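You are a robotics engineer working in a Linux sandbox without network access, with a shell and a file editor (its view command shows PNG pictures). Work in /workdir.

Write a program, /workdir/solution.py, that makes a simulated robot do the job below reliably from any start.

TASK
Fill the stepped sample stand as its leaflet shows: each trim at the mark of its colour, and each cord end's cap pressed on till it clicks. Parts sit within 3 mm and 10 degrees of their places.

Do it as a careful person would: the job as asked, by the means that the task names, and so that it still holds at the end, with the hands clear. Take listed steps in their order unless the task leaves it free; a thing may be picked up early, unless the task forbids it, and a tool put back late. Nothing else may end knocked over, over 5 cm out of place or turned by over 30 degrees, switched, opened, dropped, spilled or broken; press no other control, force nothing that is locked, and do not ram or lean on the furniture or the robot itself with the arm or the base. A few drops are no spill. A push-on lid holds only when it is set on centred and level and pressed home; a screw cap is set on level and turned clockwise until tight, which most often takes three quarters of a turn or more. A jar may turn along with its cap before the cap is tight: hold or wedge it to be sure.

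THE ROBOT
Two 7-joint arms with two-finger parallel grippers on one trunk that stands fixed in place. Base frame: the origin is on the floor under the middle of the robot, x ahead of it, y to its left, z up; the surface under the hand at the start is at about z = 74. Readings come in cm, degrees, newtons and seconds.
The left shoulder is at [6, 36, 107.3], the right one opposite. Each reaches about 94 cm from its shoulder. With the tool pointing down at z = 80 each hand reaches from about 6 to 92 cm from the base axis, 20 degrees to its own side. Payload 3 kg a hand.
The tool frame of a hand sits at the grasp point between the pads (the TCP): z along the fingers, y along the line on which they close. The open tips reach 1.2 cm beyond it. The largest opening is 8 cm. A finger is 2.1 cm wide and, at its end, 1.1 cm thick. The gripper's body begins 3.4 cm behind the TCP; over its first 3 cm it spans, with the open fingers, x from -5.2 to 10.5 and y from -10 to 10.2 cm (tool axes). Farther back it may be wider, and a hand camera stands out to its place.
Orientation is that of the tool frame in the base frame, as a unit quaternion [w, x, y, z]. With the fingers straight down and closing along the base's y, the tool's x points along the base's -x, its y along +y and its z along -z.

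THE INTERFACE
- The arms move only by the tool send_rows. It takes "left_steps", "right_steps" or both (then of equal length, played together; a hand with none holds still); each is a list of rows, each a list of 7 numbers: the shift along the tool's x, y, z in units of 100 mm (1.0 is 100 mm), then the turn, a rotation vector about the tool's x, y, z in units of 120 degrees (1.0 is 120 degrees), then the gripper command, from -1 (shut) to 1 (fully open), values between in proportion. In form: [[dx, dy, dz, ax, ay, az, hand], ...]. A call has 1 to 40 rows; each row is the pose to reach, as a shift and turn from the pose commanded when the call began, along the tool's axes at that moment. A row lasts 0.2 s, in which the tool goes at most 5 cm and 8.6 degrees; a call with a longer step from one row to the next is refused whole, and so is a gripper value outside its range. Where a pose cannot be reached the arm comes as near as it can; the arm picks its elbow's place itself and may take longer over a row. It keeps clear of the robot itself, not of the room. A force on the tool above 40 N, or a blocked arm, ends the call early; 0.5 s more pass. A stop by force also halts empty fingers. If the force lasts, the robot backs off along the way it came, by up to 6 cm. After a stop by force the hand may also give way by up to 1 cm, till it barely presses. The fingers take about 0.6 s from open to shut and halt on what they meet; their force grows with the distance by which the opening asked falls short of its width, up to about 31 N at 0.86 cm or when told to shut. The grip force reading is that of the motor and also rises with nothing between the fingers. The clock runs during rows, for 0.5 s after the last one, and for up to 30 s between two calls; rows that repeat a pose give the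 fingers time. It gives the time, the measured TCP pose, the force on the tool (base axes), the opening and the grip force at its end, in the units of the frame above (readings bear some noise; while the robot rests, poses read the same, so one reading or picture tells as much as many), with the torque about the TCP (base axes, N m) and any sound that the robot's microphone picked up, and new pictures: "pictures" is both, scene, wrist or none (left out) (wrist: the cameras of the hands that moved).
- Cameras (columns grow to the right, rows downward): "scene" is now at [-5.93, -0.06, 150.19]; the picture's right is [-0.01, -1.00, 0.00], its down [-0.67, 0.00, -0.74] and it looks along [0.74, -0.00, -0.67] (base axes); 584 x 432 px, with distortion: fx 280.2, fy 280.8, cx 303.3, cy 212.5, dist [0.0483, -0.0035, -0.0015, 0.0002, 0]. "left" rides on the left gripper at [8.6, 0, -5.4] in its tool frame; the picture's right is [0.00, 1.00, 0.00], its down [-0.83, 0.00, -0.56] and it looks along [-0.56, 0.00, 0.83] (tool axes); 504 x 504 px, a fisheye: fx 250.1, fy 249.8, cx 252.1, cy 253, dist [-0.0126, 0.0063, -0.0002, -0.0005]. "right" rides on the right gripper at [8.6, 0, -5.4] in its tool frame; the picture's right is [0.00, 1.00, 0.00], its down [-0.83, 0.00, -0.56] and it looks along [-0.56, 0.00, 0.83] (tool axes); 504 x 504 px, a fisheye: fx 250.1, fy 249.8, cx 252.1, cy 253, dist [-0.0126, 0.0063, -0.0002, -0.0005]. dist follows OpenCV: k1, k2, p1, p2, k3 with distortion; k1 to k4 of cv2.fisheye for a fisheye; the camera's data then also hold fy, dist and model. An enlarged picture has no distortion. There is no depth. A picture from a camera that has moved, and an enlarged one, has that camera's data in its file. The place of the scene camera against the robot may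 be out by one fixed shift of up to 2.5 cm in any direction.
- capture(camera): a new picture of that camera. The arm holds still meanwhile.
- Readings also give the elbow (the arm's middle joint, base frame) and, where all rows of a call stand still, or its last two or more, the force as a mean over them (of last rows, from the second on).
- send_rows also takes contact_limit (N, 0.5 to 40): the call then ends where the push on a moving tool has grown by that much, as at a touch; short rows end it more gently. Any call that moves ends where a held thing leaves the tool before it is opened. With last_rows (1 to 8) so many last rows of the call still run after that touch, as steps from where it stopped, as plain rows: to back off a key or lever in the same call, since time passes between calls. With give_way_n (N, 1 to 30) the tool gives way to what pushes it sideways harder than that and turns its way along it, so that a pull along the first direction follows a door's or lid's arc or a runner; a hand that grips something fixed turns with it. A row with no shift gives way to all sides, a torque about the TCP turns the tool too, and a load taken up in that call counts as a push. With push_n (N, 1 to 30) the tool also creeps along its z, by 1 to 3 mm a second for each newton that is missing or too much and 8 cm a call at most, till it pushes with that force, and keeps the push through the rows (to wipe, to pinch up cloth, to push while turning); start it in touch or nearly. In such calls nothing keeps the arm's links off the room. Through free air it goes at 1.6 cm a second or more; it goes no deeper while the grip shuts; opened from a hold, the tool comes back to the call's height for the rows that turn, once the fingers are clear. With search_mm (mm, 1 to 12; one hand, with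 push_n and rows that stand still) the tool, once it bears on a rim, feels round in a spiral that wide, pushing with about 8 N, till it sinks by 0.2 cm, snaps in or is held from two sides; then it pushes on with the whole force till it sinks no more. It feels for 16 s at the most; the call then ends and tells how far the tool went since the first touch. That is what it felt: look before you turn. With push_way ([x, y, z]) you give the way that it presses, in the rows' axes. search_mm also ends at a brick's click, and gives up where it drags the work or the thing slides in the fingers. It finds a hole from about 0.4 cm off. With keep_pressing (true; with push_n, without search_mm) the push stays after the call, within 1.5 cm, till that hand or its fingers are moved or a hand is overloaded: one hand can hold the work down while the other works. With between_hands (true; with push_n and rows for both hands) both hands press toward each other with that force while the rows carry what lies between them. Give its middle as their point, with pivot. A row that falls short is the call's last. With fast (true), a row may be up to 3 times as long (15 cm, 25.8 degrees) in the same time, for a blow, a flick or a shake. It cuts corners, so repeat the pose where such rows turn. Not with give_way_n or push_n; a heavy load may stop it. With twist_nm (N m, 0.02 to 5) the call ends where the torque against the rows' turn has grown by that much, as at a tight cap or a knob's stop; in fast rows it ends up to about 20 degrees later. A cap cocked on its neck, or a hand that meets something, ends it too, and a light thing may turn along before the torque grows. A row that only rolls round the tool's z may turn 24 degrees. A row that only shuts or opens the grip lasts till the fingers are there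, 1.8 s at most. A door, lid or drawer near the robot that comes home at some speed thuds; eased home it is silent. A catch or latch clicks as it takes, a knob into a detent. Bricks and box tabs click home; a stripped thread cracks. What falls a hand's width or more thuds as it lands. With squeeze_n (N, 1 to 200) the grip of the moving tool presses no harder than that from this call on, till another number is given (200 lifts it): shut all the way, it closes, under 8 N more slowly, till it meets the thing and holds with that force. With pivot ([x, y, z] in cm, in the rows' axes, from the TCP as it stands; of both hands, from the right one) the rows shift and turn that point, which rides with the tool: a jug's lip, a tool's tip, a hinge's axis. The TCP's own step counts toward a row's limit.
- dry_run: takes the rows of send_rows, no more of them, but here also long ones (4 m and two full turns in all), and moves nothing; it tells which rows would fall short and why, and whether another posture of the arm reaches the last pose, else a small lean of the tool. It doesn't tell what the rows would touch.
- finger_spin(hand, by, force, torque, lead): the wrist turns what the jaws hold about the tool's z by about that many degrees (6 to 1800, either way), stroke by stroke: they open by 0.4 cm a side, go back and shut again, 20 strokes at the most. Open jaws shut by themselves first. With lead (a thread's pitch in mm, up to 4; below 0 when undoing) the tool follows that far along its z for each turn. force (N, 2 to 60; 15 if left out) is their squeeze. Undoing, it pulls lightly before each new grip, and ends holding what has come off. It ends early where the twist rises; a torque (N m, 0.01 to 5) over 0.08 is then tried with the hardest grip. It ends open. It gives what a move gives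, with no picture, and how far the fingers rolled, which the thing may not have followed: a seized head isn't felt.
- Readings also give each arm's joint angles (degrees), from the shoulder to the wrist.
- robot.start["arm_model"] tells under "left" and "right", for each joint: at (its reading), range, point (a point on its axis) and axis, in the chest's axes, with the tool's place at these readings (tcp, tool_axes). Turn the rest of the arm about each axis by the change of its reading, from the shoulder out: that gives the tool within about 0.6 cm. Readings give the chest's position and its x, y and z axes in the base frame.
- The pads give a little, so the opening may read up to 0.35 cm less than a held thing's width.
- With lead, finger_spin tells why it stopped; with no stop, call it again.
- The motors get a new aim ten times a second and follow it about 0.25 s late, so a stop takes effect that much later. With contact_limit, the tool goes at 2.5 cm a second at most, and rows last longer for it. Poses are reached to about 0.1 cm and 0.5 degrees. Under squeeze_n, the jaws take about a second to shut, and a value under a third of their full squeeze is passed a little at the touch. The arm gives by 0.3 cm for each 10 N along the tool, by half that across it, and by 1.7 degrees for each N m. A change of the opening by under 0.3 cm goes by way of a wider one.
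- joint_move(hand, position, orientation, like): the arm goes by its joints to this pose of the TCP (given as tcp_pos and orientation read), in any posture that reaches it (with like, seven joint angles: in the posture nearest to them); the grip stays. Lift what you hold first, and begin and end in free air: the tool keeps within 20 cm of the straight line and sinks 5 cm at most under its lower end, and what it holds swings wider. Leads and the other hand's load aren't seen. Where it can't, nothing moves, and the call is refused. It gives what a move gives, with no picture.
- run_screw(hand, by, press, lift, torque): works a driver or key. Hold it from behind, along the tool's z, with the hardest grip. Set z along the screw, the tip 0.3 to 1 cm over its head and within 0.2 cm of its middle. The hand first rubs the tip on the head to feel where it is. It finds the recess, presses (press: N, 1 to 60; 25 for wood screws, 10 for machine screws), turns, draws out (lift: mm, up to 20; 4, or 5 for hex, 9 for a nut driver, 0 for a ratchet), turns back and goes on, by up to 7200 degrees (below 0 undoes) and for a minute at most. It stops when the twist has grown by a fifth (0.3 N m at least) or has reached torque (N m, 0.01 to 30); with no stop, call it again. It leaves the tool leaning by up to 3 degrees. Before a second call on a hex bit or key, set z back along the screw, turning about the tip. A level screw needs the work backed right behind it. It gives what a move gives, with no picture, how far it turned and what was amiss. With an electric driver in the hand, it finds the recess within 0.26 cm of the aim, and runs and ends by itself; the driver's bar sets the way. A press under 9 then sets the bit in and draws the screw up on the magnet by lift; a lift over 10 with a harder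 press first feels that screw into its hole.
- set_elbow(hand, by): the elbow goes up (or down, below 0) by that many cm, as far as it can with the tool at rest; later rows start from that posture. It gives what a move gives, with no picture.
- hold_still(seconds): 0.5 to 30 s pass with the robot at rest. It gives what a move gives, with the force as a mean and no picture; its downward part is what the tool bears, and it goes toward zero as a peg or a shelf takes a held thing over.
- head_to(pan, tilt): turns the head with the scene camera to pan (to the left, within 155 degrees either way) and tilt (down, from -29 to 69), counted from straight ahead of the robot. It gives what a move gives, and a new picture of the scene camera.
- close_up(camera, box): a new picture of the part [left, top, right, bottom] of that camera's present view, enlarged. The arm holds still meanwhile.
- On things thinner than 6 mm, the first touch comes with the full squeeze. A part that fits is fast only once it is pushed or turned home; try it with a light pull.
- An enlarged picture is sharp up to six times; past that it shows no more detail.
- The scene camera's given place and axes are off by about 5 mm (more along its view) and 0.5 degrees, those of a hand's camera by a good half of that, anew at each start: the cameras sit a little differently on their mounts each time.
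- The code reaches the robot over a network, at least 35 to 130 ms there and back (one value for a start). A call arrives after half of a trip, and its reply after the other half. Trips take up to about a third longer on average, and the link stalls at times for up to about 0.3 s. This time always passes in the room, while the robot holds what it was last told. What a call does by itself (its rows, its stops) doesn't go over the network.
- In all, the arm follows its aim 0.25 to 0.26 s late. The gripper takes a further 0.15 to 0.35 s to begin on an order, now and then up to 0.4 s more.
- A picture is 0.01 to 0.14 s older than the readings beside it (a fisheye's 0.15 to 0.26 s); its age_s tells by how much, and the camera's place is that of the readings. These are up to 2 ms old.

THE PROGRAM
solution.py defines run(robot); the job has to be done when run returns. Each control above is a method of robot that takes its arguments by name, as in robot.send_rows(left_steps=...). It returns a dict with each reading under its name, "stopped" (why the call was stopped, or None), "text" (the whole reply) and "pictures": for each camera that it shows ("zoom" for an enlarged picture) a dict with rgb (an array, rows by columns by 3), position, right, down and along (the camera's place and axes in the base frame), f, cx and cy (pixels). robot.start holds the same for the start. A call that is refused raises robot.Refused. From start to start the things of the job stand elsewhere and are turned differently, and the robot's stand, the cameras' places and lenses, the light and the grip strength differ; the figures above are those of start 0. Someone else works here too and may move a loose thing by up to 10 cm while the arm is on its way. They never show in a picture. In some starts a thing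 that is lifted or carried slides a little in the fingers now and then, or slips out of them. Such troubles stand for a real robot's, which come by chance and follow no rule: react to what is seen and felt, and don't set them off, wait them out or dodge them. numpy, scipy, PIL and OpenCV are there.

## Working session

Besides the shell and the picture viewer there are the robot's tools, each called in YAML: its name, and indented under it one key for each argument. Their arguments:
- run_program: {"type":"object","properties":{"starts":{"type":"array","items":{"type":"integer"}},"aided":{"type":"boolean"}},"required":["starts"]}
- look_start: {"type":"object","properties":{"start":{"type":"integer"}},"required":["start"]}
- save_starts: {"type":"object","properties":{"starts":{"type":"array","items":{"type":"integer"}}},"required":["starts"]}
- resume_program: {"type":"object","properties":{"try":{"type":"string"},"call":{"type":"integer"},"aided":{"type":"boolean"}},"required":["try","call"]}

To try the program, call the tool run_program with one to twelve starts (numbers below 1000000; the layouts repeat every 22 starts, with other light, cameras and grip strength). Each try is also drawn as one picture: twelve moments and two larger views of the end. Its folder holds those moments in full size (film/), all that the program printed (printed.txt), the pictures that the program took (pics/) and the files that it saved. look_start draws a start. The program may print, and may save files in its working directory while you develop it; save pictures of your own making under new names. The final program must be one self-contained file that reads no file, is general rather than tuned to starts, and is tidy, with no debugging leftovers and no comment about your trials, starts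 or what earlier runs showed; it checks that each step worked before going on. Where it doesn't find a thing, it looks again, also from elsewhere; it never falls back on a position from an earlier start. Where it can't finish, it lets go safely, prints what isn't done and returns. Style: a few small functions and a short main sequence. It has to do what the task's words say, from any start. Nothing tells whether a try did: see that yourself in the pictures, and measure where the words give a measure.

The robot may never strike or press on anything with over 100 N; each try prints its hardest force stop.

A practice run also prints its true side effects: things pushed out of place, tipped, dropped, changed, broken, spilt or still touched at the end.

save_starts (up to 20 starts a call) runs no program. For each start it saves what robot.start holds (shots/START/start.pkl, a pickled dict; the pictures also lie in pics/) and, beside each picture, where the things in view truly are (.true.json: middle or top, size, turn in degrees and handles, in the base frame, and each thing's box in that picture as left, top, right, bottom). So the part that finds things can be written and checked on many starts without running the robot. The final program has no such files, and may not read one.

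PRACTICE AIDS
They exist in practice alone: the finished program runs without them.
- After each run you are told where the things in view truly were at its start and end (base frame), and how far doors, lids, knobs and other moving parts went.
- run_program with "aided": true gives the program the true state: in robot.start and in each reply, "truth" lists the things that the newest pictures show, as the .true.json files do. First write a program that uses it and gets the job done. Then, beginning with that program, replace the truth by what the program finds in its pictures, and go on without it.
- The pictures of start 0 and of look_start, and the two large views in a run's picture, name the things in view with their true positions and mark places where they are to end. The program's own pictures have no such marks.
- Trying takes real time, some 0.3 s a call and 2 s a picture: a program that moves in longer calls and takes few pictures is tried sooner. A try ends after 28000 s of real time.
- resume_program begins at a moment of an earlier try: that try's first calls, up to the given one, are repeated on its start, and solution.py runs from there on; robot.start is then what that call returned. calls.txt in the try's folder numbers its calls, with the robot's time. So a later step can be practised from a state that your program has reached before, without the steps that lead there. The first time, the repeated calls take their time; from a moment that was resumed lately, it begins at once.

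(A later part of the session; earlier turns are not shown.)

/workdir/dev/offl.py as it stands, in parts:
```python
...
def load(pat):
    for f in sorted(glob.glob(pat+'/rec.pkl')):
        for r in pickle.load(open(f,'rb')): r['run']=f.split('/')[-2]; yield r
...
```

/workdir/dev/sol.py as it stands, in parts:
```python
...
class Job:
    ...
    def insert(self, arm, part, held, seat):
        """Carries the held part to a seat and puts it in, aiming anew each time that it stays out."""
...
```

run_program:
  starts: [20,21,41,82,83,84,85,86,87,88,89,90]

```text
start 20: the program ran to its end; ended at 775 s after 542 calls; force stops 0; side effects: none; picture: runs/040_start20/film.png
truly, at the start (base frame, cm): d-ring middle [65.3, 25.9, 76.2], turned -79.0 degrees; d-ring middle [74.0, 35.4, 76.3], turned -79.0 degrees; d-ring middle [80.6, 28.9, 76.4], turned -79.0 degrees; d-ring middle [63.8, 33.4, 76.6], turned -79.0 degrees; strap slider middle [75.5, 27.9, 76.3], turned -79.0 degrees; strap slider middle [68.9, 34.4, 76.3], turned -79.0 degrees; strap slider middle [79.1, 36.4, 76.3], turned -79.0 degrees; cord end bell middle [86.8, -32.6, 76.2], turned -76.0 degrees; cord end bell middle [84.4, -22.5, 76.2], turned -76.0 degrees; cord end bell middle [85.6, -27.6, 76.2], turned -76.0 degrees; cord bead middle [64.0, -8.8, 75.1], turned -102.0 degrees; cord bead middle [63.9, 12.0, 75.1], turned -63.0 degrees; cord bead middle [69.4, 1.4, 75.1], turned -57.0 degrees; cord end cap middle [79.4, -29.1, 75.8], turned -76.0 degrees; cord end cap middle [80.6, -34.1, 75.8], turned -76.0 degrees; cord end cap middle [78.2, -24.0, 75.8], turned -76.0 degrees
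truly, at the end (base frame, cm): d-ring middle [88.7, 12.8, 80.1], turned -90.0 degrees; d-ring middle [88.7, 6.4, 80.2], turned -91.0 degrees; d-ring middle [88.7, -0.6, 80.3], turned -90.0 degrees; d-ring middle [88.7, -8.3, 80.5], turned -90.0 degrees; strap slider middle [83.2, 10.8, 78.6], turned -91.0 degrees; strap slider middle [83.2, 2.4, 78.6], turned -90.0 degrees; strap slider middle [83.2, -6.6, 78.6], turned -90.0 degrees; cord end bell middle [77.3, 14.0, 76.9], turned -47.0 degrees; cord end bell middle [77.3, 9.2, 76.9], turned -76.0 degrees; cord end bell middle [77.3, 4.4, 76.9], turned -107.0 degrees; cord bead middle [77.3, -0.8, 76.7], turned -83.0 degrees; cord bead middle [77.3, -5.7, 76.7], turned -63.0 degrees; cord bead middle [77.3, -10.4, 76.7], turned -41.0 degrees; cord end cap middle [77.3, 14.0, 78.6], turned -69.0 degrees; cord end cap middle [77.3, 9.2, 78.6], turned -77.0 degrees; cord end cap middle [77.3, 4.4, 78.6], turned -77.0 degrees
green bead: it is no longer where it was

start 21: the program ran to its end; ended at 782 s after 519 calls; force stops 0; side effects: none; picture: runs/040_start21/film.png
truly, at the start (base frame, cm): d-ring middle [70.4, 28.3, 76.2], turned -76.0 degrees; d-ring middle [78.7, 38.2, 76.3], turned -76.0 degrees; d-ring middle [85.5, 32.0, 76.4], turned -76.0 degrees; d-ring middle [68.6, 35.7, 76.6], turned -76.0 degrees; strap slider middle [80.5, 30.8, 76.3], turned -76.0 degrees; strap slider middle [73.6, 36.9, 76.3], turned -76.0 degrees; strap slider middle [83.7, 39.4, 76.3], turned -76.0 degrees; cord end bell middle [77.9, -34.0, 76.2], turned -124.0 degrees; cord end bell middle [83.7, -25.4, 76.2], turned -124.0 degrees; cord end bell middle [80.8, -29.7, 76.2], turned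 -124.0 degrees; cord bead middle [69.3, -6.9, 75.1], turned -97.0 degrees; cord bead middle [62.1, 5.6, 75.1], turned -99.0 degrees; cord bead middle [70.4, 4.1, 75.1], turned -92.0 degrees; cord end cap middle [75.5, -26.1, 75.8], turned -124.0 degrees; cord end cap middle [72.6, -30.4, 75.8], turned -124.0 degrees; cord end cap middle [78.4, -21.8, 75.8], turned -124.0 degrees
truly, at the end (base frame, cm): d-ring middle [88.7, 12.8, 80.1], turned -90.0 degrees; d-ring middle [88.7, 6.3, 80.2], turned -90.0 degrees; d-ring middle [88.7, -0.6, 80.3], turned -90.0 degrees; d-ring middle [88.7, -8.2, 80.5], turned -90.0 degrees; strap slider middle [83.2, 10.8, 78.6], turned -90.0 degrees; strap slider middle [83.2, 2.3, 78.6], turned -90.0 degrees; strap slider middle [83.2, -6.7, 78.6], turned -90.0 degrees; cord end bell middle [77.3, 14.0, 76.9], turned -109.0 degrees; cord end bell middle [77.3, 9.2, 76.9], turned -86.0 degrees; cord end bell middle [77.3, 4.4, 76.9], turned -128.0 degrees; cord bead middle [77.3, -0.8, 76.7], turned -75.0 degrees; cord bead middle [77.3, -5.6, 76.7], turned -100.0 degrees; cord bead middle [77.3, -10.5, 76.7], turned -82.0 degrees; cord end cap middle [77.3, 14.0, 78.6], turned -124.0 degrees; cord end cap middle [77.3, 9.2, 78.6], turned -121.0 degrees; cord end cap middle [77.3, 4.4, 78.6], turned -122.0 degrees

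start 41: the program ran to its end; ended at 727 s after 518 calls; force stops 0; side effects: none; picture: runs/040_start41/film.png
truly, at the start (base frame, cm): d-ring middle [68.6, 30.9, 76.2], turned -113.0 degrees; d-ring middle [81.2, 33.7, 76.3], turned -113.0 degrees; d-ring middle [82.9, 24.7, 76.4], turned -113.0 degrees; d-ring middle [71.6, 37.8, 76.6], turned -113.0 degrees; strap slider middle [78.2, 26.7, 76.3], turned -113.0 degrees; strap slider middle [76.4, 35.8, 76.3], turned -113.0 degrees; strap slider middle [85.9, 31.6, 76.3], turned -113.0 degrees; cord end bell middle [81.0, -33.8, 76.2], turned -99.0 degrees; cord end bell middle [82.6, -23.6, 76.2], turned -99.0 degrees; cord end bell middle [81.8, -28.7, 76.2], turned -99.0 degrees; cord bead middle [69.4, -9.5, 75.1], turned -75.0 degrees; cord bead middle [65.4, -4.1, 75.1], turned -75.0 degrees; cord bead middle [67.7, 5.7, 75.1], turned -52.0 degrees; cord end cap middle [75.4, -27.7, 75.8], turned -99.0 degrees; cord end cap middle [74.7, -32.9, 75.8], turned -99.0 degrees; cord end cap middle [76.2, -22.6, 75.8], turned -99.0 degrees
truly, at the end (base frame, cm): d-ring middle [88.7, 12.8, 80.1], turned -90.0 degrees; d-ring middle [88.7, 6.4, 80.2], turned -90.0 degrees; d-ring middle [88.7, -0.6, 80.3], turned -90.0 degrees; d-ring middle [88.7, -8.2, 80.5], turned -90.0 degrees; strap slider middle [83.2, 10.7, 78.6], turned -90.0 degrees; strap slider middle [83.2, 2.4, 78.6], turned -90.0 degrees; strap slider middle [83.2, -6.7, 78.6], turned -90.0 degrees; cord end bell middle [77.3, 14.0, 76.9], turned -91.0 degrees; cord end bell middle [77.3, 9.2, 76.9], turned -61.0 degrees; cord end bell middle [77.3, 4.3, 76.9], turned -99.0 degrees; cord bead middle [77.3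, -0.9, 76.7], turned -53.0 degrees; cord bead middle [77.3, -5.6, 76.7], turned -78.0 degrees; cord bead middle [77.3, -10.4, 76.7], turned -36.0 degrees; cord end cap middle [77.3, 14.0, 78.6], turned -98.0 degrees; cord end cap middle [77.3, 9.2, 78.6], turned -97.0 degrees; cord end cap middle [77.3, 4.3, 78.6], turned -98.0 degrees

start 82: the program ran to its end; ended at 769 s after 540 calls; force stops 0; side effects: none; picture: runs/040_start82/film.png
truly, at the start (base frame, cm): d-ring middle [65.2, 25.0, 76.2], turned -91.0 degrees; d-ring middle [75.8, 32.4, 76.3], turned -91.0 degrees; d-ring middle [80.8, 24.7, 76.4], turned -91.0 degrees; d-ring middle [65.4, 32.6, 76.6], turned -91.0 degrees; strap slider middle [75.6, 24.8, 76.3], turned -91.0 degrees; strap slider middle [70.6, 32.5, 76.3], turned -91.0 degrees; strap slider middle [81.0, 32.3, 76.3], turned -91.0 degrees; cord end bell middle [72.6, -29.7, 76.2], turned -94.0 degrees; cord end bell middle [73.3, -19.3, 76.2], turned -94.0 degrees; cord end bell middle [73.0, -24.5, 76.2], turned -94.0 degrees; cord bead middle [68.4, -8.6, 75.1], turned -76.0 degrees; cord bead middle [66.2, 10.6, 75.1], turned -98.0 degrees; cord bead middle [65.8, 2.2, 75.1], turned -69.0 degrees; cord end cap middle [66.6, -24.1, 75.8], turned -94.0 degrees; cord end cap middle [66.2, -29.3, 75.8], turned -94.0 degrees; cord end cap middle [67.0, -18.9, 75.8], turned -94.0 degrees
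truly, at the end (base frame, cm): d-ring middle [88.7, 12.8, 80.1], turned -90.0 degrees; d-ring middle [88.7, 6.5, 80.2], turned -90.0 degrees; d-ring middle [88.7, -0.6, 80.3], turned -90.0 degrees; d-ring middle [88.7, -8.2, 80.5], turned -90.0 degrees; strap slider middle [83.2, 10.8, 78.6], turned -91.0 degrees; strap slider middle [83.2, 2.5, 78.6], turned -90.0 degrees; strap slider middle [83.2, -6.6, 78.6], turned -90.0 degrees; cord end bell middle [77.3, 14.0, 76.9], turned -87.0 degrees; cord end bell middle [77.3, 9.2, 76.9], turned -56.0 degrees; cord end bell middle [77.3, 4.4, 76.9], turned -93.0 degrees; cord bead middle [77.3, -0.8, 76.7], turned -52.0 degrees; cord bead middle [77.3, -5.7, 76.7], turned -107.0 degrees; cord bead middle [77.4, -10.4, 76.7], turned -70.0 degrees; cord end cap middle [77.3, 14.0, 78.6], turned -90.0 degrees; cord end cap middle [77.3, 9.2, 78.6], turned -90.0 degrees; cord end cap middle [77.3, 4.4, 78.6], turned -92.0 degrees
green bead: it is no longer where it was

start 83: the program ran to its end; ended at 752 s after 536 calls; force stops 0; side effects: none; picture: runs/040_start83/film.png
truly, at the start (base frame, cm): d-ring middle [64.8, 26.6, 76.2], turned -81.0 degrees; d-ring middle [73.8, 35.8, 76.3], turned -81.0 degrees; d-ring middle [80.2, 29.1, 76.4], turned -81.0 degrees; d-ring middle [63.6, 34.1, 76.6], turned -81.0 degrees; strap slider middle [75.0, 28.3, 76.3], turned -81.0 degrees; strap slider middle [68.7, 34.9, 76.3], turned -81.0 degrees; strap slider middle [79.0, 36.6, 76.3], turned -81.0 degrees; cord end bell middle [85.0, -30.7, 76.2], turned -81.0 degrees; cord end bell middle [83.4, -20.4, 76.2], turned -81.0 degrees; cord end bell middle [84.2, -25.6, 76.2], turned -81.0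 degrees; cord bead middle [64.8, -2.8, 75.1], turned -119.0 degrees; cord bead middle [69.4, 8.7, 75.1], turned -102.0 degrees; cord bead middle [68.4, 3.8, 75.1], turned -103.0 degrees; cord end cap middle [77.9, -26.6, 75.8], turned -81.0 degrees; cord end cap middle [78.7, -31.7, 75.8], turned -81.0 degrees; cord end cap middle [77.0, -21.5, 75.8], turned -81.0 degrees
truly, at the end (base frame, cm): d-ring middle [88.7, 12.8, 80.1], turned -90.0 degrees; d-ring middle [88.7, 6.4, 80.2], turned -90.0 degrees; d-ring middle [88.7, -0.6, 80.3], turned -90.0 degrees; d-ring middle [88.7, -8.2, 80.5], turned -90.0 degrees; strap slider middle [83.2, 10.8, 78.6], turned -90.0 degrees; strap slider middle [83.2, 2.4, 78.6], turned -90.0 degrees; strap slider middle [83.2, -6.7, 78.6], turned -90.0 degrees; cord end bell middle [77.3, 14.0, 76.9], turned -50.0 degrees; cord end bell middle [77.3, 9.2, 76.9], turned -81.0 degrees; cord end bell middle [77.3, 4.4, 76.9], turned -109.0 degrees; cord bead middle [77.3, -0.9, 76.7], turned -104.0 degrees; cord bead middle [77.4, -5.6, 76.7], turned -80.0 degrees; cord bead middle [77.4, -10.5, 76.7], turned -104.0 degrees; cord end cap middle [77.3, 14.0, 78.6], turned -67.0 degrees; cord end cap middle [77.3, 9.2, 78.6], turned -82.0 degrees; cord end cap middle [77.3, 4.4, 78.6], turned -82.0 degrees

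start 84: the program ran to its end; ended at 777 s after 526 calls; force stops 0; side effects: none; picture: runs/040_start84/film.png
truly, at the start (base frame, cm): d-ring middle [65.8, 24.1, 76.2], turned -81.0 degrees; d-ring middle [74.9, 33.2, 76.3], turned -81.0 degrees; d-ring middle [81.2, 26.5, 76.4], turned -81.0 degrees; d-ring middle [64.6, 31.6, 76.6], turned -81.0 degrees; strap slider middle [76.0, 25.7, 76.3], turned -81.0 degrees; strap slider middle [69.8, 32.4, 76.3], turned -81.0 degrees; strap slider middle [80.0, 34.0, 76.3], turned -81.0 degrees; cord end bell middle [83.0, -31.5, 76.2], turned -65.0 degrees; cord end bell middle [78.6, -22.1, 76.2], turned -65.0 degrees; cord end bell middle [80.8, -26.8, 76.2], turned -65.0 degrees; cord bead middle [68.6, -5.1, 75.1], turned -51.0 degrees; cord bead middle [64.4, 7.5, 75.1], turned -54.0 degrees; cord bead middle [69.2, 2.5, 75.1], turned -106.0 degrees; cord end cap middle [75.0, -29.5, 75.8], turned -65.0 degrees; cord end cap middle [77.1, -34.2, 75.8], turned -65.0 degrees; cord end cap middle [72.8, -24.7, 75.8], turned -65.0 degrees
truly, at the end (base frame, cm): d-ring middle [88.7, 12.8, 80.1], turned -91.0 degrees; d-ring middle [88.7, 6.4, 80.2], turned -90.0 degrees; d-ring middle [88.7, -0.6, 80.3], turned -90.0 degrees; d-ring middle [88.7, -8.3, 80.5], turned -90.0 degrees; strap slider middle [83.2, 10.8, 78.6], turned -90.0 degrees; strap slider middle [83.2, 2.3, 78.6], turned -89.0 degrees; strap slider middle [83.2, -6.6, 78.6], turned -90.0 degrees; cord end bell middle [77.3, 14.0, 76.9], turned -36.0 degrees; cord end bell middle [77.3, 9.2, 76.9], turned -64.0 degrees; cord end bell middle [77.3, 4.4, 76.9], turned -96.0 degrees; cord bead middle [77.3, -0.8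, 76.7], turned -28.0 degrees; cord bead middle [77.3, -5.6, 76.7], turned -53.0 degrees; cord bead middle [77.3, -10.4, 76.7], turned -91.0 degrees; cord end cap middle [77.3, 14.0, 78.6], turned -49.0 degrees; cord end cap middle [77.3, 9.2, 78.6], turned -64.0 degrees; cord end cap middle [77.3, 4.4, 78.6], turned -64.0 degrees

start 85: the program ran to its end; ended at 730 s after 516 calls; force stops 0; side effects: none; picture: runs/040_start85/film.png
truly, at the start (base frame, cm): d-ring middle [68.6, 30.9, 76.2], turned -113.0 degrees; d-ring middle [81.2, 33.7, 76.3], turned -113.0 degrees; d-ring middle [82.9, 24.7, 76.4], turned -113.0 degrees; d-ring middle [71.6, 37.8, 76.6], turned -113.0 degrees; strap slider middle [78.2, 26.7, 76.3], turned -113.0 degrees; strap slider middle [76.4, 35.8, 76.3], turned -113.0 degrees; strap slider middle [85.9, 31.6, 76.3], turned -113.0 degrees; cord end bell middle [81.0, -33.8, 76.2], turned -99.0 degrees; cord end bell middle [82.6, -23.6, 76.2], turned -99.0 degrees; cord end bell middle [81.8, -28.7, 76.2], turned -99.0 degrees; cord bead middle [69.4, -9.5, 75.1], turned -75.0 degrees; cord bead middle [65.4, -4.1, 75.1], turned -75.0 degrees; cord bead middle [67.7, 5.7, 75.1], turned -52.0 degrees; cord end cap middle [75.4, -27.7, 75.8], turned -99.0 degrees; cord end cap middle [74.7, -32.9, 75.8], turned -99.0 degrees; cord end cap middle [76.2, -22.6, 75.8], turned -99.0 degrees
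truly, at the end (base frame, cm): d-ring middle [88.7, 12.8, 80.1], turned -90.0 degrees; d-ring middle [88.7, 6.4, 80.2], turned -90.0 degrees; d-ring middle [88.7, -0.6, 80.3], turned -90.0 degrees; d-ring middle [88.7, -8.2, 80.5], turned -90.0 degrees; strap slider middle [83.2, 10.8, 78.6], turned -90.0 degrees; strap slider middle [83.2, 2.3, 78.6], turned -90.0 degrees; strap slider middle [83.2, -6.6, 78.6], turned -90.0 degrees; cord end bell middle [77.3, 14.0, 76.9], turned -91.0 degrees; cord end bell middle [77.3, 9.2, 76.9], turned -61.0 degrees; cord end bell middle [77.3, 4.4, 76.9], turned -99.0 degrees; cord bead middle [77.3, -0.8, 76.7], turned -53.0 degrees; cord bead middle [77.3, -5.7, 76.7], turned -75.0 degrees; cord bead middle [77.3, -10.5, 76.7], turned -29.0 degrees; cord end cap middle [77.3, 14.0, 78.6], turned -97.0 degrees; cord end cap middle [77.3, 9.2, 78.6], turned -97.0 degrees; cord end cap middle [77.3, 4.4, 78.6], turned -97.0 degrees

start 86: the program ran to its end; ended at 1026 s after 673 calls; force stops 0; side effects: none; picture: runs/040_start86/film.png
truly, at the start (base frame, cm): d-ring middle [65.3, 25.9, 76.2], turned -79.0 degrees; d-ring middle [74.0, 35.4, 76.3], turned -79.0 degrees; d-ring middle [80.6, 28.9, 76.4], turned -79.0 degrees; d-ring middle [63.8, 33.4, 76.6], turned -79.0 degrees; strap slider middle [75.5, 27.9, 76.3], turned -79.0 degrees; strap slider middle [68.9, 34.4, 76.3], turned -79.0 degrees; strap slider middle [79.1, 36.4, 76.3], turned -79.0 degrees; cord end bell middle [86.8, -32.6, 76.2], turned -76.0 degrees; cord end bell middle [84.4, -22.5, 76.2], turned -76.0 degrees; cord end bell middle [85.6, -27.6, 76.2], turned -76.0 degrees; cord bead middle [64.0, -8.8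, 75.1], turned -102.0 degrees; cord bead middle [63.9, 12.0, 75.1], turned -63.0 degrees; cord bead middle [69.4, 1.4, 75.1], turned -57.0 degrees; cord end cap middle [79.4, -29.1, 75.8], turned -76.0 degrees; cord end cap middle [80.6, -34.1, 75.8], turned -76.0 degrees; cord end cap middle [78.2, -24.0, 75.8], turned -76.0 degrees
truly, at the end (base frame, cm): d-ring middle [88.7, 12.8, 80.1], turned -90.0 degrees; d-ring middle [88.7, 6.4, 80.2], turned -90.0 degrees; d-ring middle [88.7, -0.7, 80.3], turned -90.0 degrees; d-ring middle [88.7, -8.2, 80.5], turned -90.0 degrees; strap slider middle [83.2, 10.8, 78.6], turned -90.0 degrees; strap slider middle [83.2, 2.4, 78.6], turned -90.0 degrees; strap slider middle [83.2, -6.6, 78.6], turned -90.0 degrees; cord end bell middle [77.3, 14.0, 76.9], turned -47.0 degrees; cord end bell middle [77.3, 9.1, 76.9], turned -61.0 degrees; cord end bell middle [77.3, 4.4, 76.9], turned -106.0 degrees; cord bead middle [77.4, -0.8, 76.7], turned -80.0 degrees; cord bead middle [77.3, -5.6, 76.7], turned -63.0 degrees; cord bead middle [77.3, -10.5, 76.7], turned -26.0 degrees; cord end cap middle [77.3, 14.0, 78.6], turned -76.0 degrees; cord end cap middle [77.3, 9.1, 78.6], turned -77.0 degrees; cord end cap middle [77.3, 4.4, 78.6], turned -77.0 degrees
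blue D-ring: stopped in row 6 (right hand): the held thing left the tool; the commanded pose is now the measured one
blue D-ring: it slipped out

start 87: the program ran to its end; ended at 768 s after 525 calls; force stops 0; side effects: none; picture: runs/040_start87/film.png
truly, at the start (base frame, cm): d-ring middle [70.4, 28.3, 76.2], turned -76.0 degrees; d-ring middle [78.7, 38.2, 76.3], turned -76.0 degrees; d-ring middle [85.5, 32.0, 76.4], turned -76.0 degrees; d-ring middle [68.6, 35.7, 76.6], turned -76.0 degrees; strap slider middle [80.5, 30.8, 76.3], turned -76.0 degrees; strap slider middle [73.6, 36.9, 76.3], turned -76.0 degrees; strap slider middle [83.7, 39.4, 76.3], turned -76.0 degrees; cord end bell middle [77.9, -34.0, 76.2], turned -124.0 degrees; cord end bell middle [83.7, -25.4, 76.2], turned -124.0 degrees; cord end bell middle [80.8, -29.7, 76.2], turned -124.0 degrees; cord bead middle [69.3, -6.9, 75.1], turned -97.0 degrees; cord bead middle [62.1, 5.6, 75.1], turned -99.0 degrees; cord bead middle [70.4, 4.1, 75.1], turned -92.0 degrees; cord end cap middle [75.5, -26.1, 75.8], turned -124.0 degrees; cord end cap middle [72.6, -30.4, 75.8], turned -124.0 degrees; cord end cap middle [78.4, -21.8, 75.8], turned -124.0 degrees
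truly, at the end (base frame, cm): d-ring middle [88.7, 12.8, 80.1], turned -90.0 degrees; d-ring middle [88.7, 6.3, 80.2], turned -90.0 degrees; d-ring middle [88.7, -0.7, 80.3], turned -90.0 degrees; d-ring middle [88.7, -8.2, 80.5], turned -90.0 degrees; strap slider middle [83.2, 10.8, 78.6], turned -89.0 degrees; strap slider middle [83.2, 2.4, 78.6], turned -90.0 degrees; strap slider middle [83.2, -6.6, 78.6], turned -90.0 degrees; cord end bell middle [77.3, 13.9, 76.9], turned -109.0 degrees; cord end bell middle [77.3, 9.1, 76.9], turned -86.0 degrees; cord end bell middle [77.3, 4.4, 76.9], turned -124.0 degrees; cord bead middle [77.3, -0.8, 76.7], turned -76.0 degrees; cord bead middle [77.3, -5.7, 76.7], turned -100.0 degrees; cord bead middle [77.3, -10.4, 76.7], turned -77.0 degrees; cord end cap middle [77.3, 13.9, 78.6], turned -122.0 degrees; cord end cap middle [77.3, 9.1, 78.6], turned -121.0 degrees; cord end cap middle [77.3, 4.4, 78.6], turned -122.0 degrees

start 88: the program ran to its end; ended at 812 s after 556 calls; force stops 0; side effects: none; picture: runs/040_start88/film.png
truly, at the start (base frame, cm): d-ring middle [67.8, 25.7, 76.2], turned -69.0 degrees; d-ring middle [74.7, 36.5, 76.3], turned -69.0 degrees; d-ring middle [82.3, 31.3, 76.4], turned -69.0 degrees; d-ring middle [65.0, 32.8, 76.6], turned -69.0 degrees; strap slider middle [77.5, 29.4, 76.3], turned -69.0 degrees; strap slider middle [69.9, 34.6, 76.3], turned -69.0 degrees; strap slider middle [79.6, 38.4, 76.3], turned -69.0 degrees; cord end bell middle [80.9, -34.7, 76.2], turned -106.0 degrees; cord end bell middle [83.7, -24.7, 76.2], turned -106.0 degrees; cord end bell middle [82.3, -29.7, 76.2], turned -106.0 degrees; cord bead middle [67.4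, -11.2, 75.1], turned -85.0 degrees; cord bead middle [67.9, -3.3, 75.1], turned -69.0 degrees; cord bead middle [64.3, 1.5, 75.1], turned -128.0 degrees; cord end cap middle [76.2, -27.9, 75.8], turned -106.0 degrees; cord end cap middle [74.7, -32.9, 75.8], turned -106.0 degrees; cord end cap middle [77.6, -22.9, 75.8], turned -106.0 degrees
truly, at the end (base frame, cm): d-ring middle [88.7, 12.8, 80.1], turned -90.0 degrees; d-ring middle [88.7, 6.4, 80.2], turned -91.0 degrees; d-ring middle [88.7, -0.6, 80.3], turned -90.0 degrees; d-ring middle [88.7, -8.2, 80.5], turned -90.0 degrees; strap slider middle [83.2, 10.8, 78.6], turned -90.0 degrees; strap slider middle [83.2, 2.4, 78.6], turned -90.0 degrees; strap slider middle [83.2, -6.6, 78.6], turned -90.0 degrees; cord end bell middle [77.3, 14.0, 76.9], turned -99.0 degrees; cord end bell middle [77.3, 9.2, 76.9], turned -69.0 degrees; cord end bell middle [77.3, 4.5, 76.9], turned -106.0 degrees; cord bead middle [77.3, -0.8, 76.7], turned -69.0 degrees; cord bead middle [77.4, -5.6, 76.7], turned -49.0 degrees; cord bead middle [77.3, -10.4, 76.7], turned -130.0 degrees; cord end cap middle [77.3, 14.0, 78.6], turned -106.0 degrees; cord end cap middle [77.3, 9.2, 78.6], turned -106.0 degrees; cord end cap middle [77.3, 4.5, 78.6], turned -106.0 degrees
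orange bead: it is no longer where it was

start 89: the program ran to its end; ended at 744 s after 516 calls; force stops 0; side effects: none; picture: runs/040_start89/film.png
truly, at the start (base frame, cm): d-ring middle [67.9, 31.9, 76.2], turned -103.0 degrees; d-ring middle [79.8, 36.9, 76.3], turned -103.0 degrees; d-ring middle [83.1, 28.3, 76.4], turned -103.0 degrees; d-ring middle [69.7, 39.3, 76.6], turned -103.0 degrees; strap slider middle [78.1, 29.5, 76.3], turned -103.0 degrees; strap slider middle [74.8, 38.1, 76.3], turned -103.0 degrees; strap slider middle [84.9, 35.7, 76.3], turned -103.0 degrees; cord end bell middle [77.6, -31.5, 76.2], turned -83.0 degrees; cord end bell middle [76.3, -21.2, 76.2], turned -83.0 degrees; cord end bell middle [76.9, -26.4, 76.2], turned -83.0 degrees; cord bead middle [62.3, 5.5, 75.1], turned -104.0 degrees; cord bead middle [65.0, 12.2, 75.1], turned -71.0 degrees; cord bead middle [66.9, -4.5, 75.1], turned -93.0 degrees; cord end cap middle [70.6, -27.2, 75.8], turned -83.0 degrees; cord end cap middle [71.2, -32.3, 75.8], turned -83.0 degrees; cord end cap middle [69.9, -22.0, 75.8], turned -83.0 degrees
truly, at the end (base frame, cm): d-ring middle [88.7, 12.7, 80.1], turned -90.0 degrees; d-ring middle [88.7, 6.4, 80.2], turned -90.0 degrees; d-ring middle [88.7, -0.6, 80.3], turned -90.0 degrees; d-ring middle [88.7, -8.2, 80.5], turned -90.0 degrees; strap slider middle [83.2, 10.8, 78.6], turned -90.0 degrees; strap slider middle [83.2, 2.4, 78.6], turned -90.0 degrees; strap slider middle [83.2, -6.7, 78.6], turned -90.0 degrees; cord end bell middle [77.3, 14.0, 76.9], turned -52.0 degrees; cord end bell middle [77.3, 9.2, 76.9], turned -83.0 degrees; cord end bell middle [77.3, 4.4, 76.9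], turned -113.0 degrees; cord bead middle [77.3, -0.8, 76.7], turned -89.0 degrees; cord bead middle [77.3, -5.6, 76.7], turned -56.0 degrees; cord bead middle [77.3, -10.4, 76.7], turned -79.0 degrees; cord end cap middle [77.3, 14.0, 78.6], turned -69.0 degrees; cord end cap middle [77.3, 9.2, 78.6], turned -85.0 degrees; cord end cap middle [77.3, 4.4, 78.6], turned -84.0 degrees

start 90: the program ran to its end; ended at 820 s after 557 calls; force stops 0; side effects: none; picture: runs/040_start90/film.png
truly, at the start (base frame, cm): d-ring middle [60.3, 24.5, 76.2], turned -87.0 degrees; d-ring middle [70.3, 32.6, 76.3], turned -87.0 degrees; d-ring middle [75.8, 25.3, 76.4], turned -87.0 degrees; d-ring middle [59.9, 32.1, 76.6], turned -87.0 degrees; strap slider middle [70.6, 25.0, 76.3], turned -87.0 degrees; strap slider middle [65.1, 32.4, 76.3], turned -87.0 degrees; strap slider middle [75.5, 32.9, 76.3], turned -87.0 degrees; cord end bell middle [71.2, -30.5, 76.2], turned -108.0 degrees; cord end bell middle [74.4, -20.6, 76.2], turned -108.0 degrees; cord end bell middle [72.8, -25.6, 76.2], turned -108.0 degrees; cord bead middle [62.2, -4.5, 75.1], turned -110.0 degrees; cord bead middle [65.4, 14.0, 75.1], turned -68.0 degrees; cord bead middle [65.0, 7.1, 75.1], turned -126.0 degrees; cord end cap middle [66.7, -23.6, 75.8], turned -108.0 degrees; cord end cap middle [65.1, -28.6, 75.8], turned -108.0 degrees; cord end cap middle [68.3, -18.7, 75.8], turned -108.0 degrees
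truly, at the end (base frame, cm): d-ring middle [88.7, 12.8, 80.1], turned -91.0 degrees; d-ring middle [88.6, 6.4, 80.2], turned -90.0 degrees; d-ring middle [88.7, -0.6, 80.3], turned -90.0 degrees; d-ring middle [88.7, -8.3, 80.5], turned -90.0 degrees; strap slider middle [83.2, 10.8, 78.6], turned -90.0 degrees; strap slider middle [83.2, 2.3, 78.6], turned -90.0 degrees; strap slider middle [83.2, -6.7, 78.6], turned -90.0 degrees; cord end bell middle [77.3, 13.9, 76.9], turned -100.0 degrees; cord end bell middle [77.3, 9.1, 76.9], turned -69.0 degrees; cord end bell middle [77.3, 4.3, 76.9], turned -108.0 degrees; cord bead middle [77.2, -0.9, 76.7], turned -95.0 degrees; cord bead middle [77.2, -5.7, 76.7], turned -45.0 degrees; cord bead middle [77.3, -10.5, 76.7], turned -131.0 degrees; cord end cap middle [77.3, 13.9, 78.6], turned -108.0 degrees; cord end cap middle [77.3, 9.1, 78.6], turned -110.0 degrees; cord end cap middle [77.3, 4.3, 78.6], turned -102.0 degrees
orange bead: it is no longer where it was
```

```bash
cd /workdir; rm -f /tmp/v.png; cat > /tmp/m.py <<'E'
import glob,json,cv2,numpy as np,sys
sys.path.insert(0,'dev')
import sol
T=[]
for s in (20,21,41,82,83,84,85,86,87,88,89,90):
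    fs=[f for f in sorted(glob.glob(f'runs/040_start{s}/pics/*.png'),key=lambda f:int(f.split('/')[-1].split('_')[0])) if 'zoom' not in f and 'scene' not in f][-13:]
    def cam(f): return json.load(open(f[:-3]+'json'))
    f=min(fs,key=lambda f:abs(cam(f)['position'][1]-1.8)+abs(cam(f)['position'][0]-68)/3)
    im=cv2.imread(f); t=cv2.resize(im[60:330,30:474],(520,316),interpolation=cv2.INTER_CUBIC); cv2.putText(t,str(s),(5,25),0,.8,(0,255,255),2); T.append(t)
cv2.imwrite('/tmp/v.png',np.vstack([np.hstack(T[i:i+3]) for i in range(0,12,3)]))
E
python /tmp/m.py; md5sum solution.py; cmp solution.py dev/sol.py && echo same; ls runs/040_start20; cat runs/040_start86/printed.txt
```

```text
0017a783e6e2d7830566e12e1536d0be  solution.py
same
calls.txt
film
film.png
pics
printed.txt
solution.py
blue D-ring: stopped in row 6 (right hand): the held thing left the tool; the commanded pose is now the measured one
blue D-ring: it slipped out
```

View /tmp/v.png

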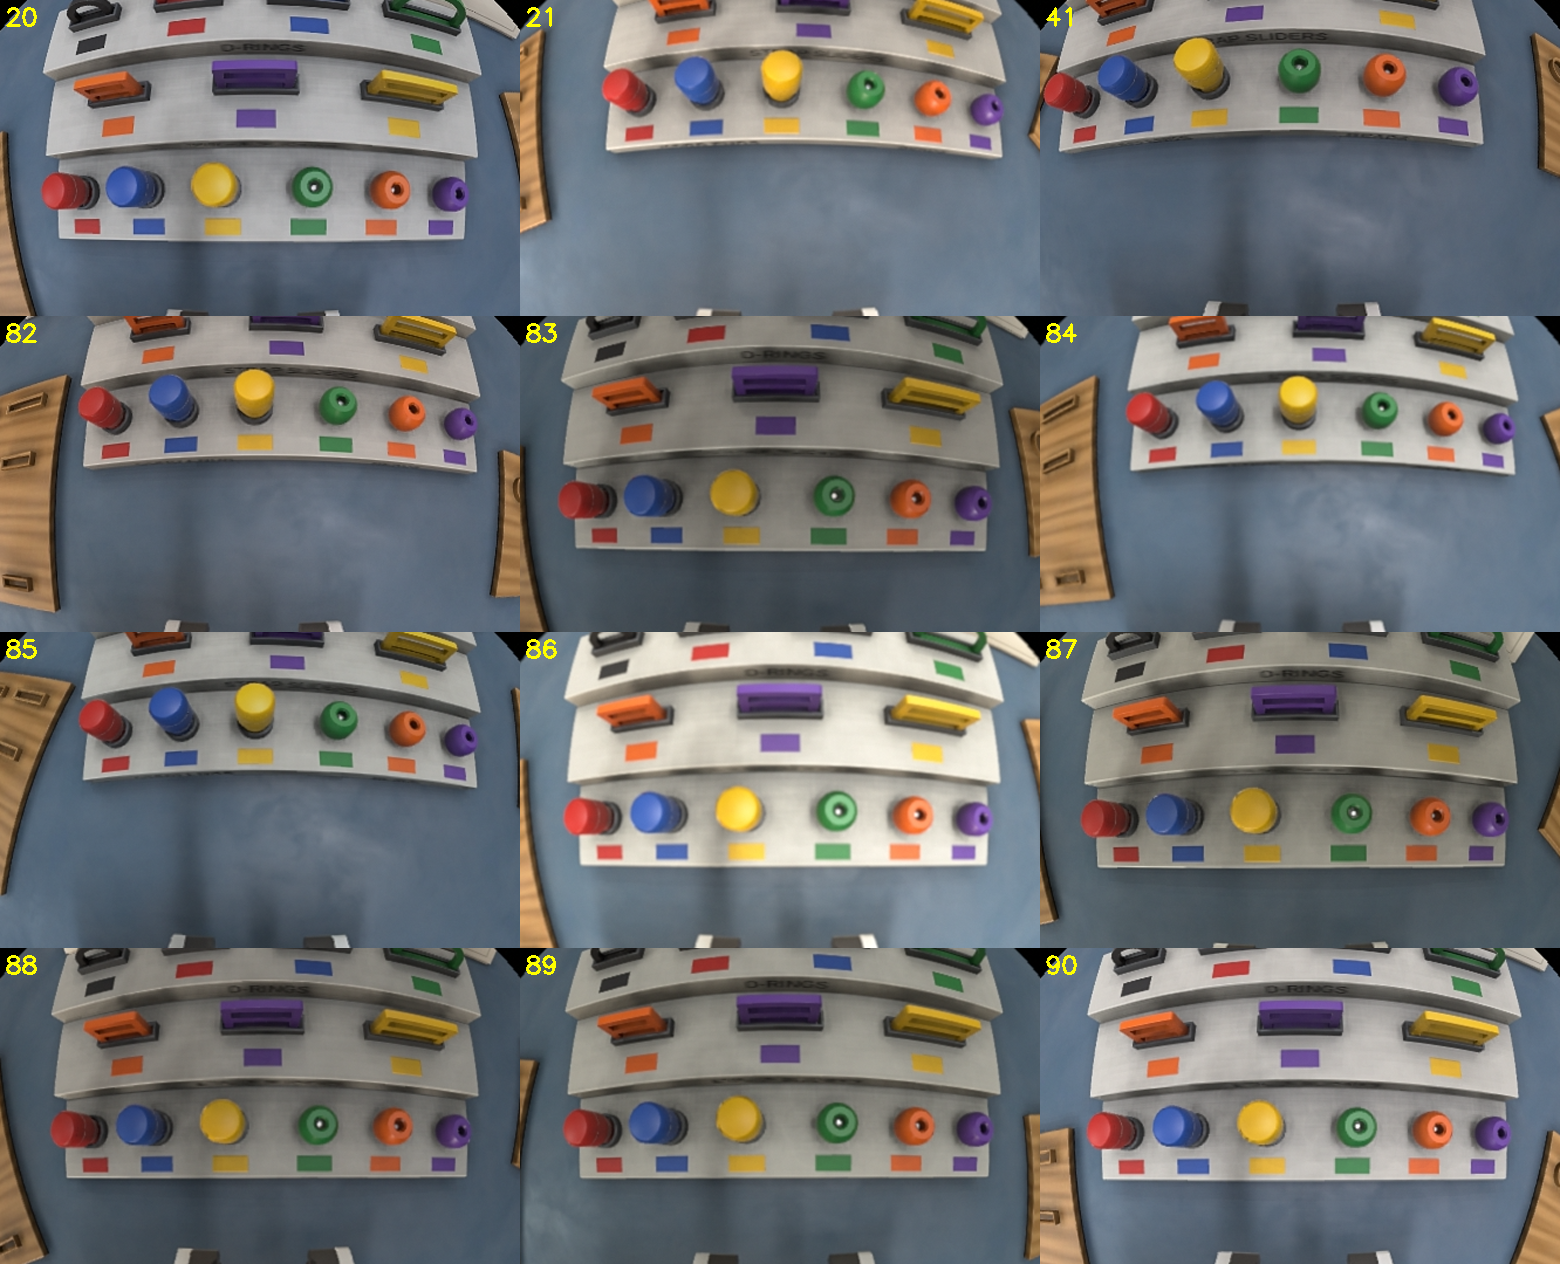

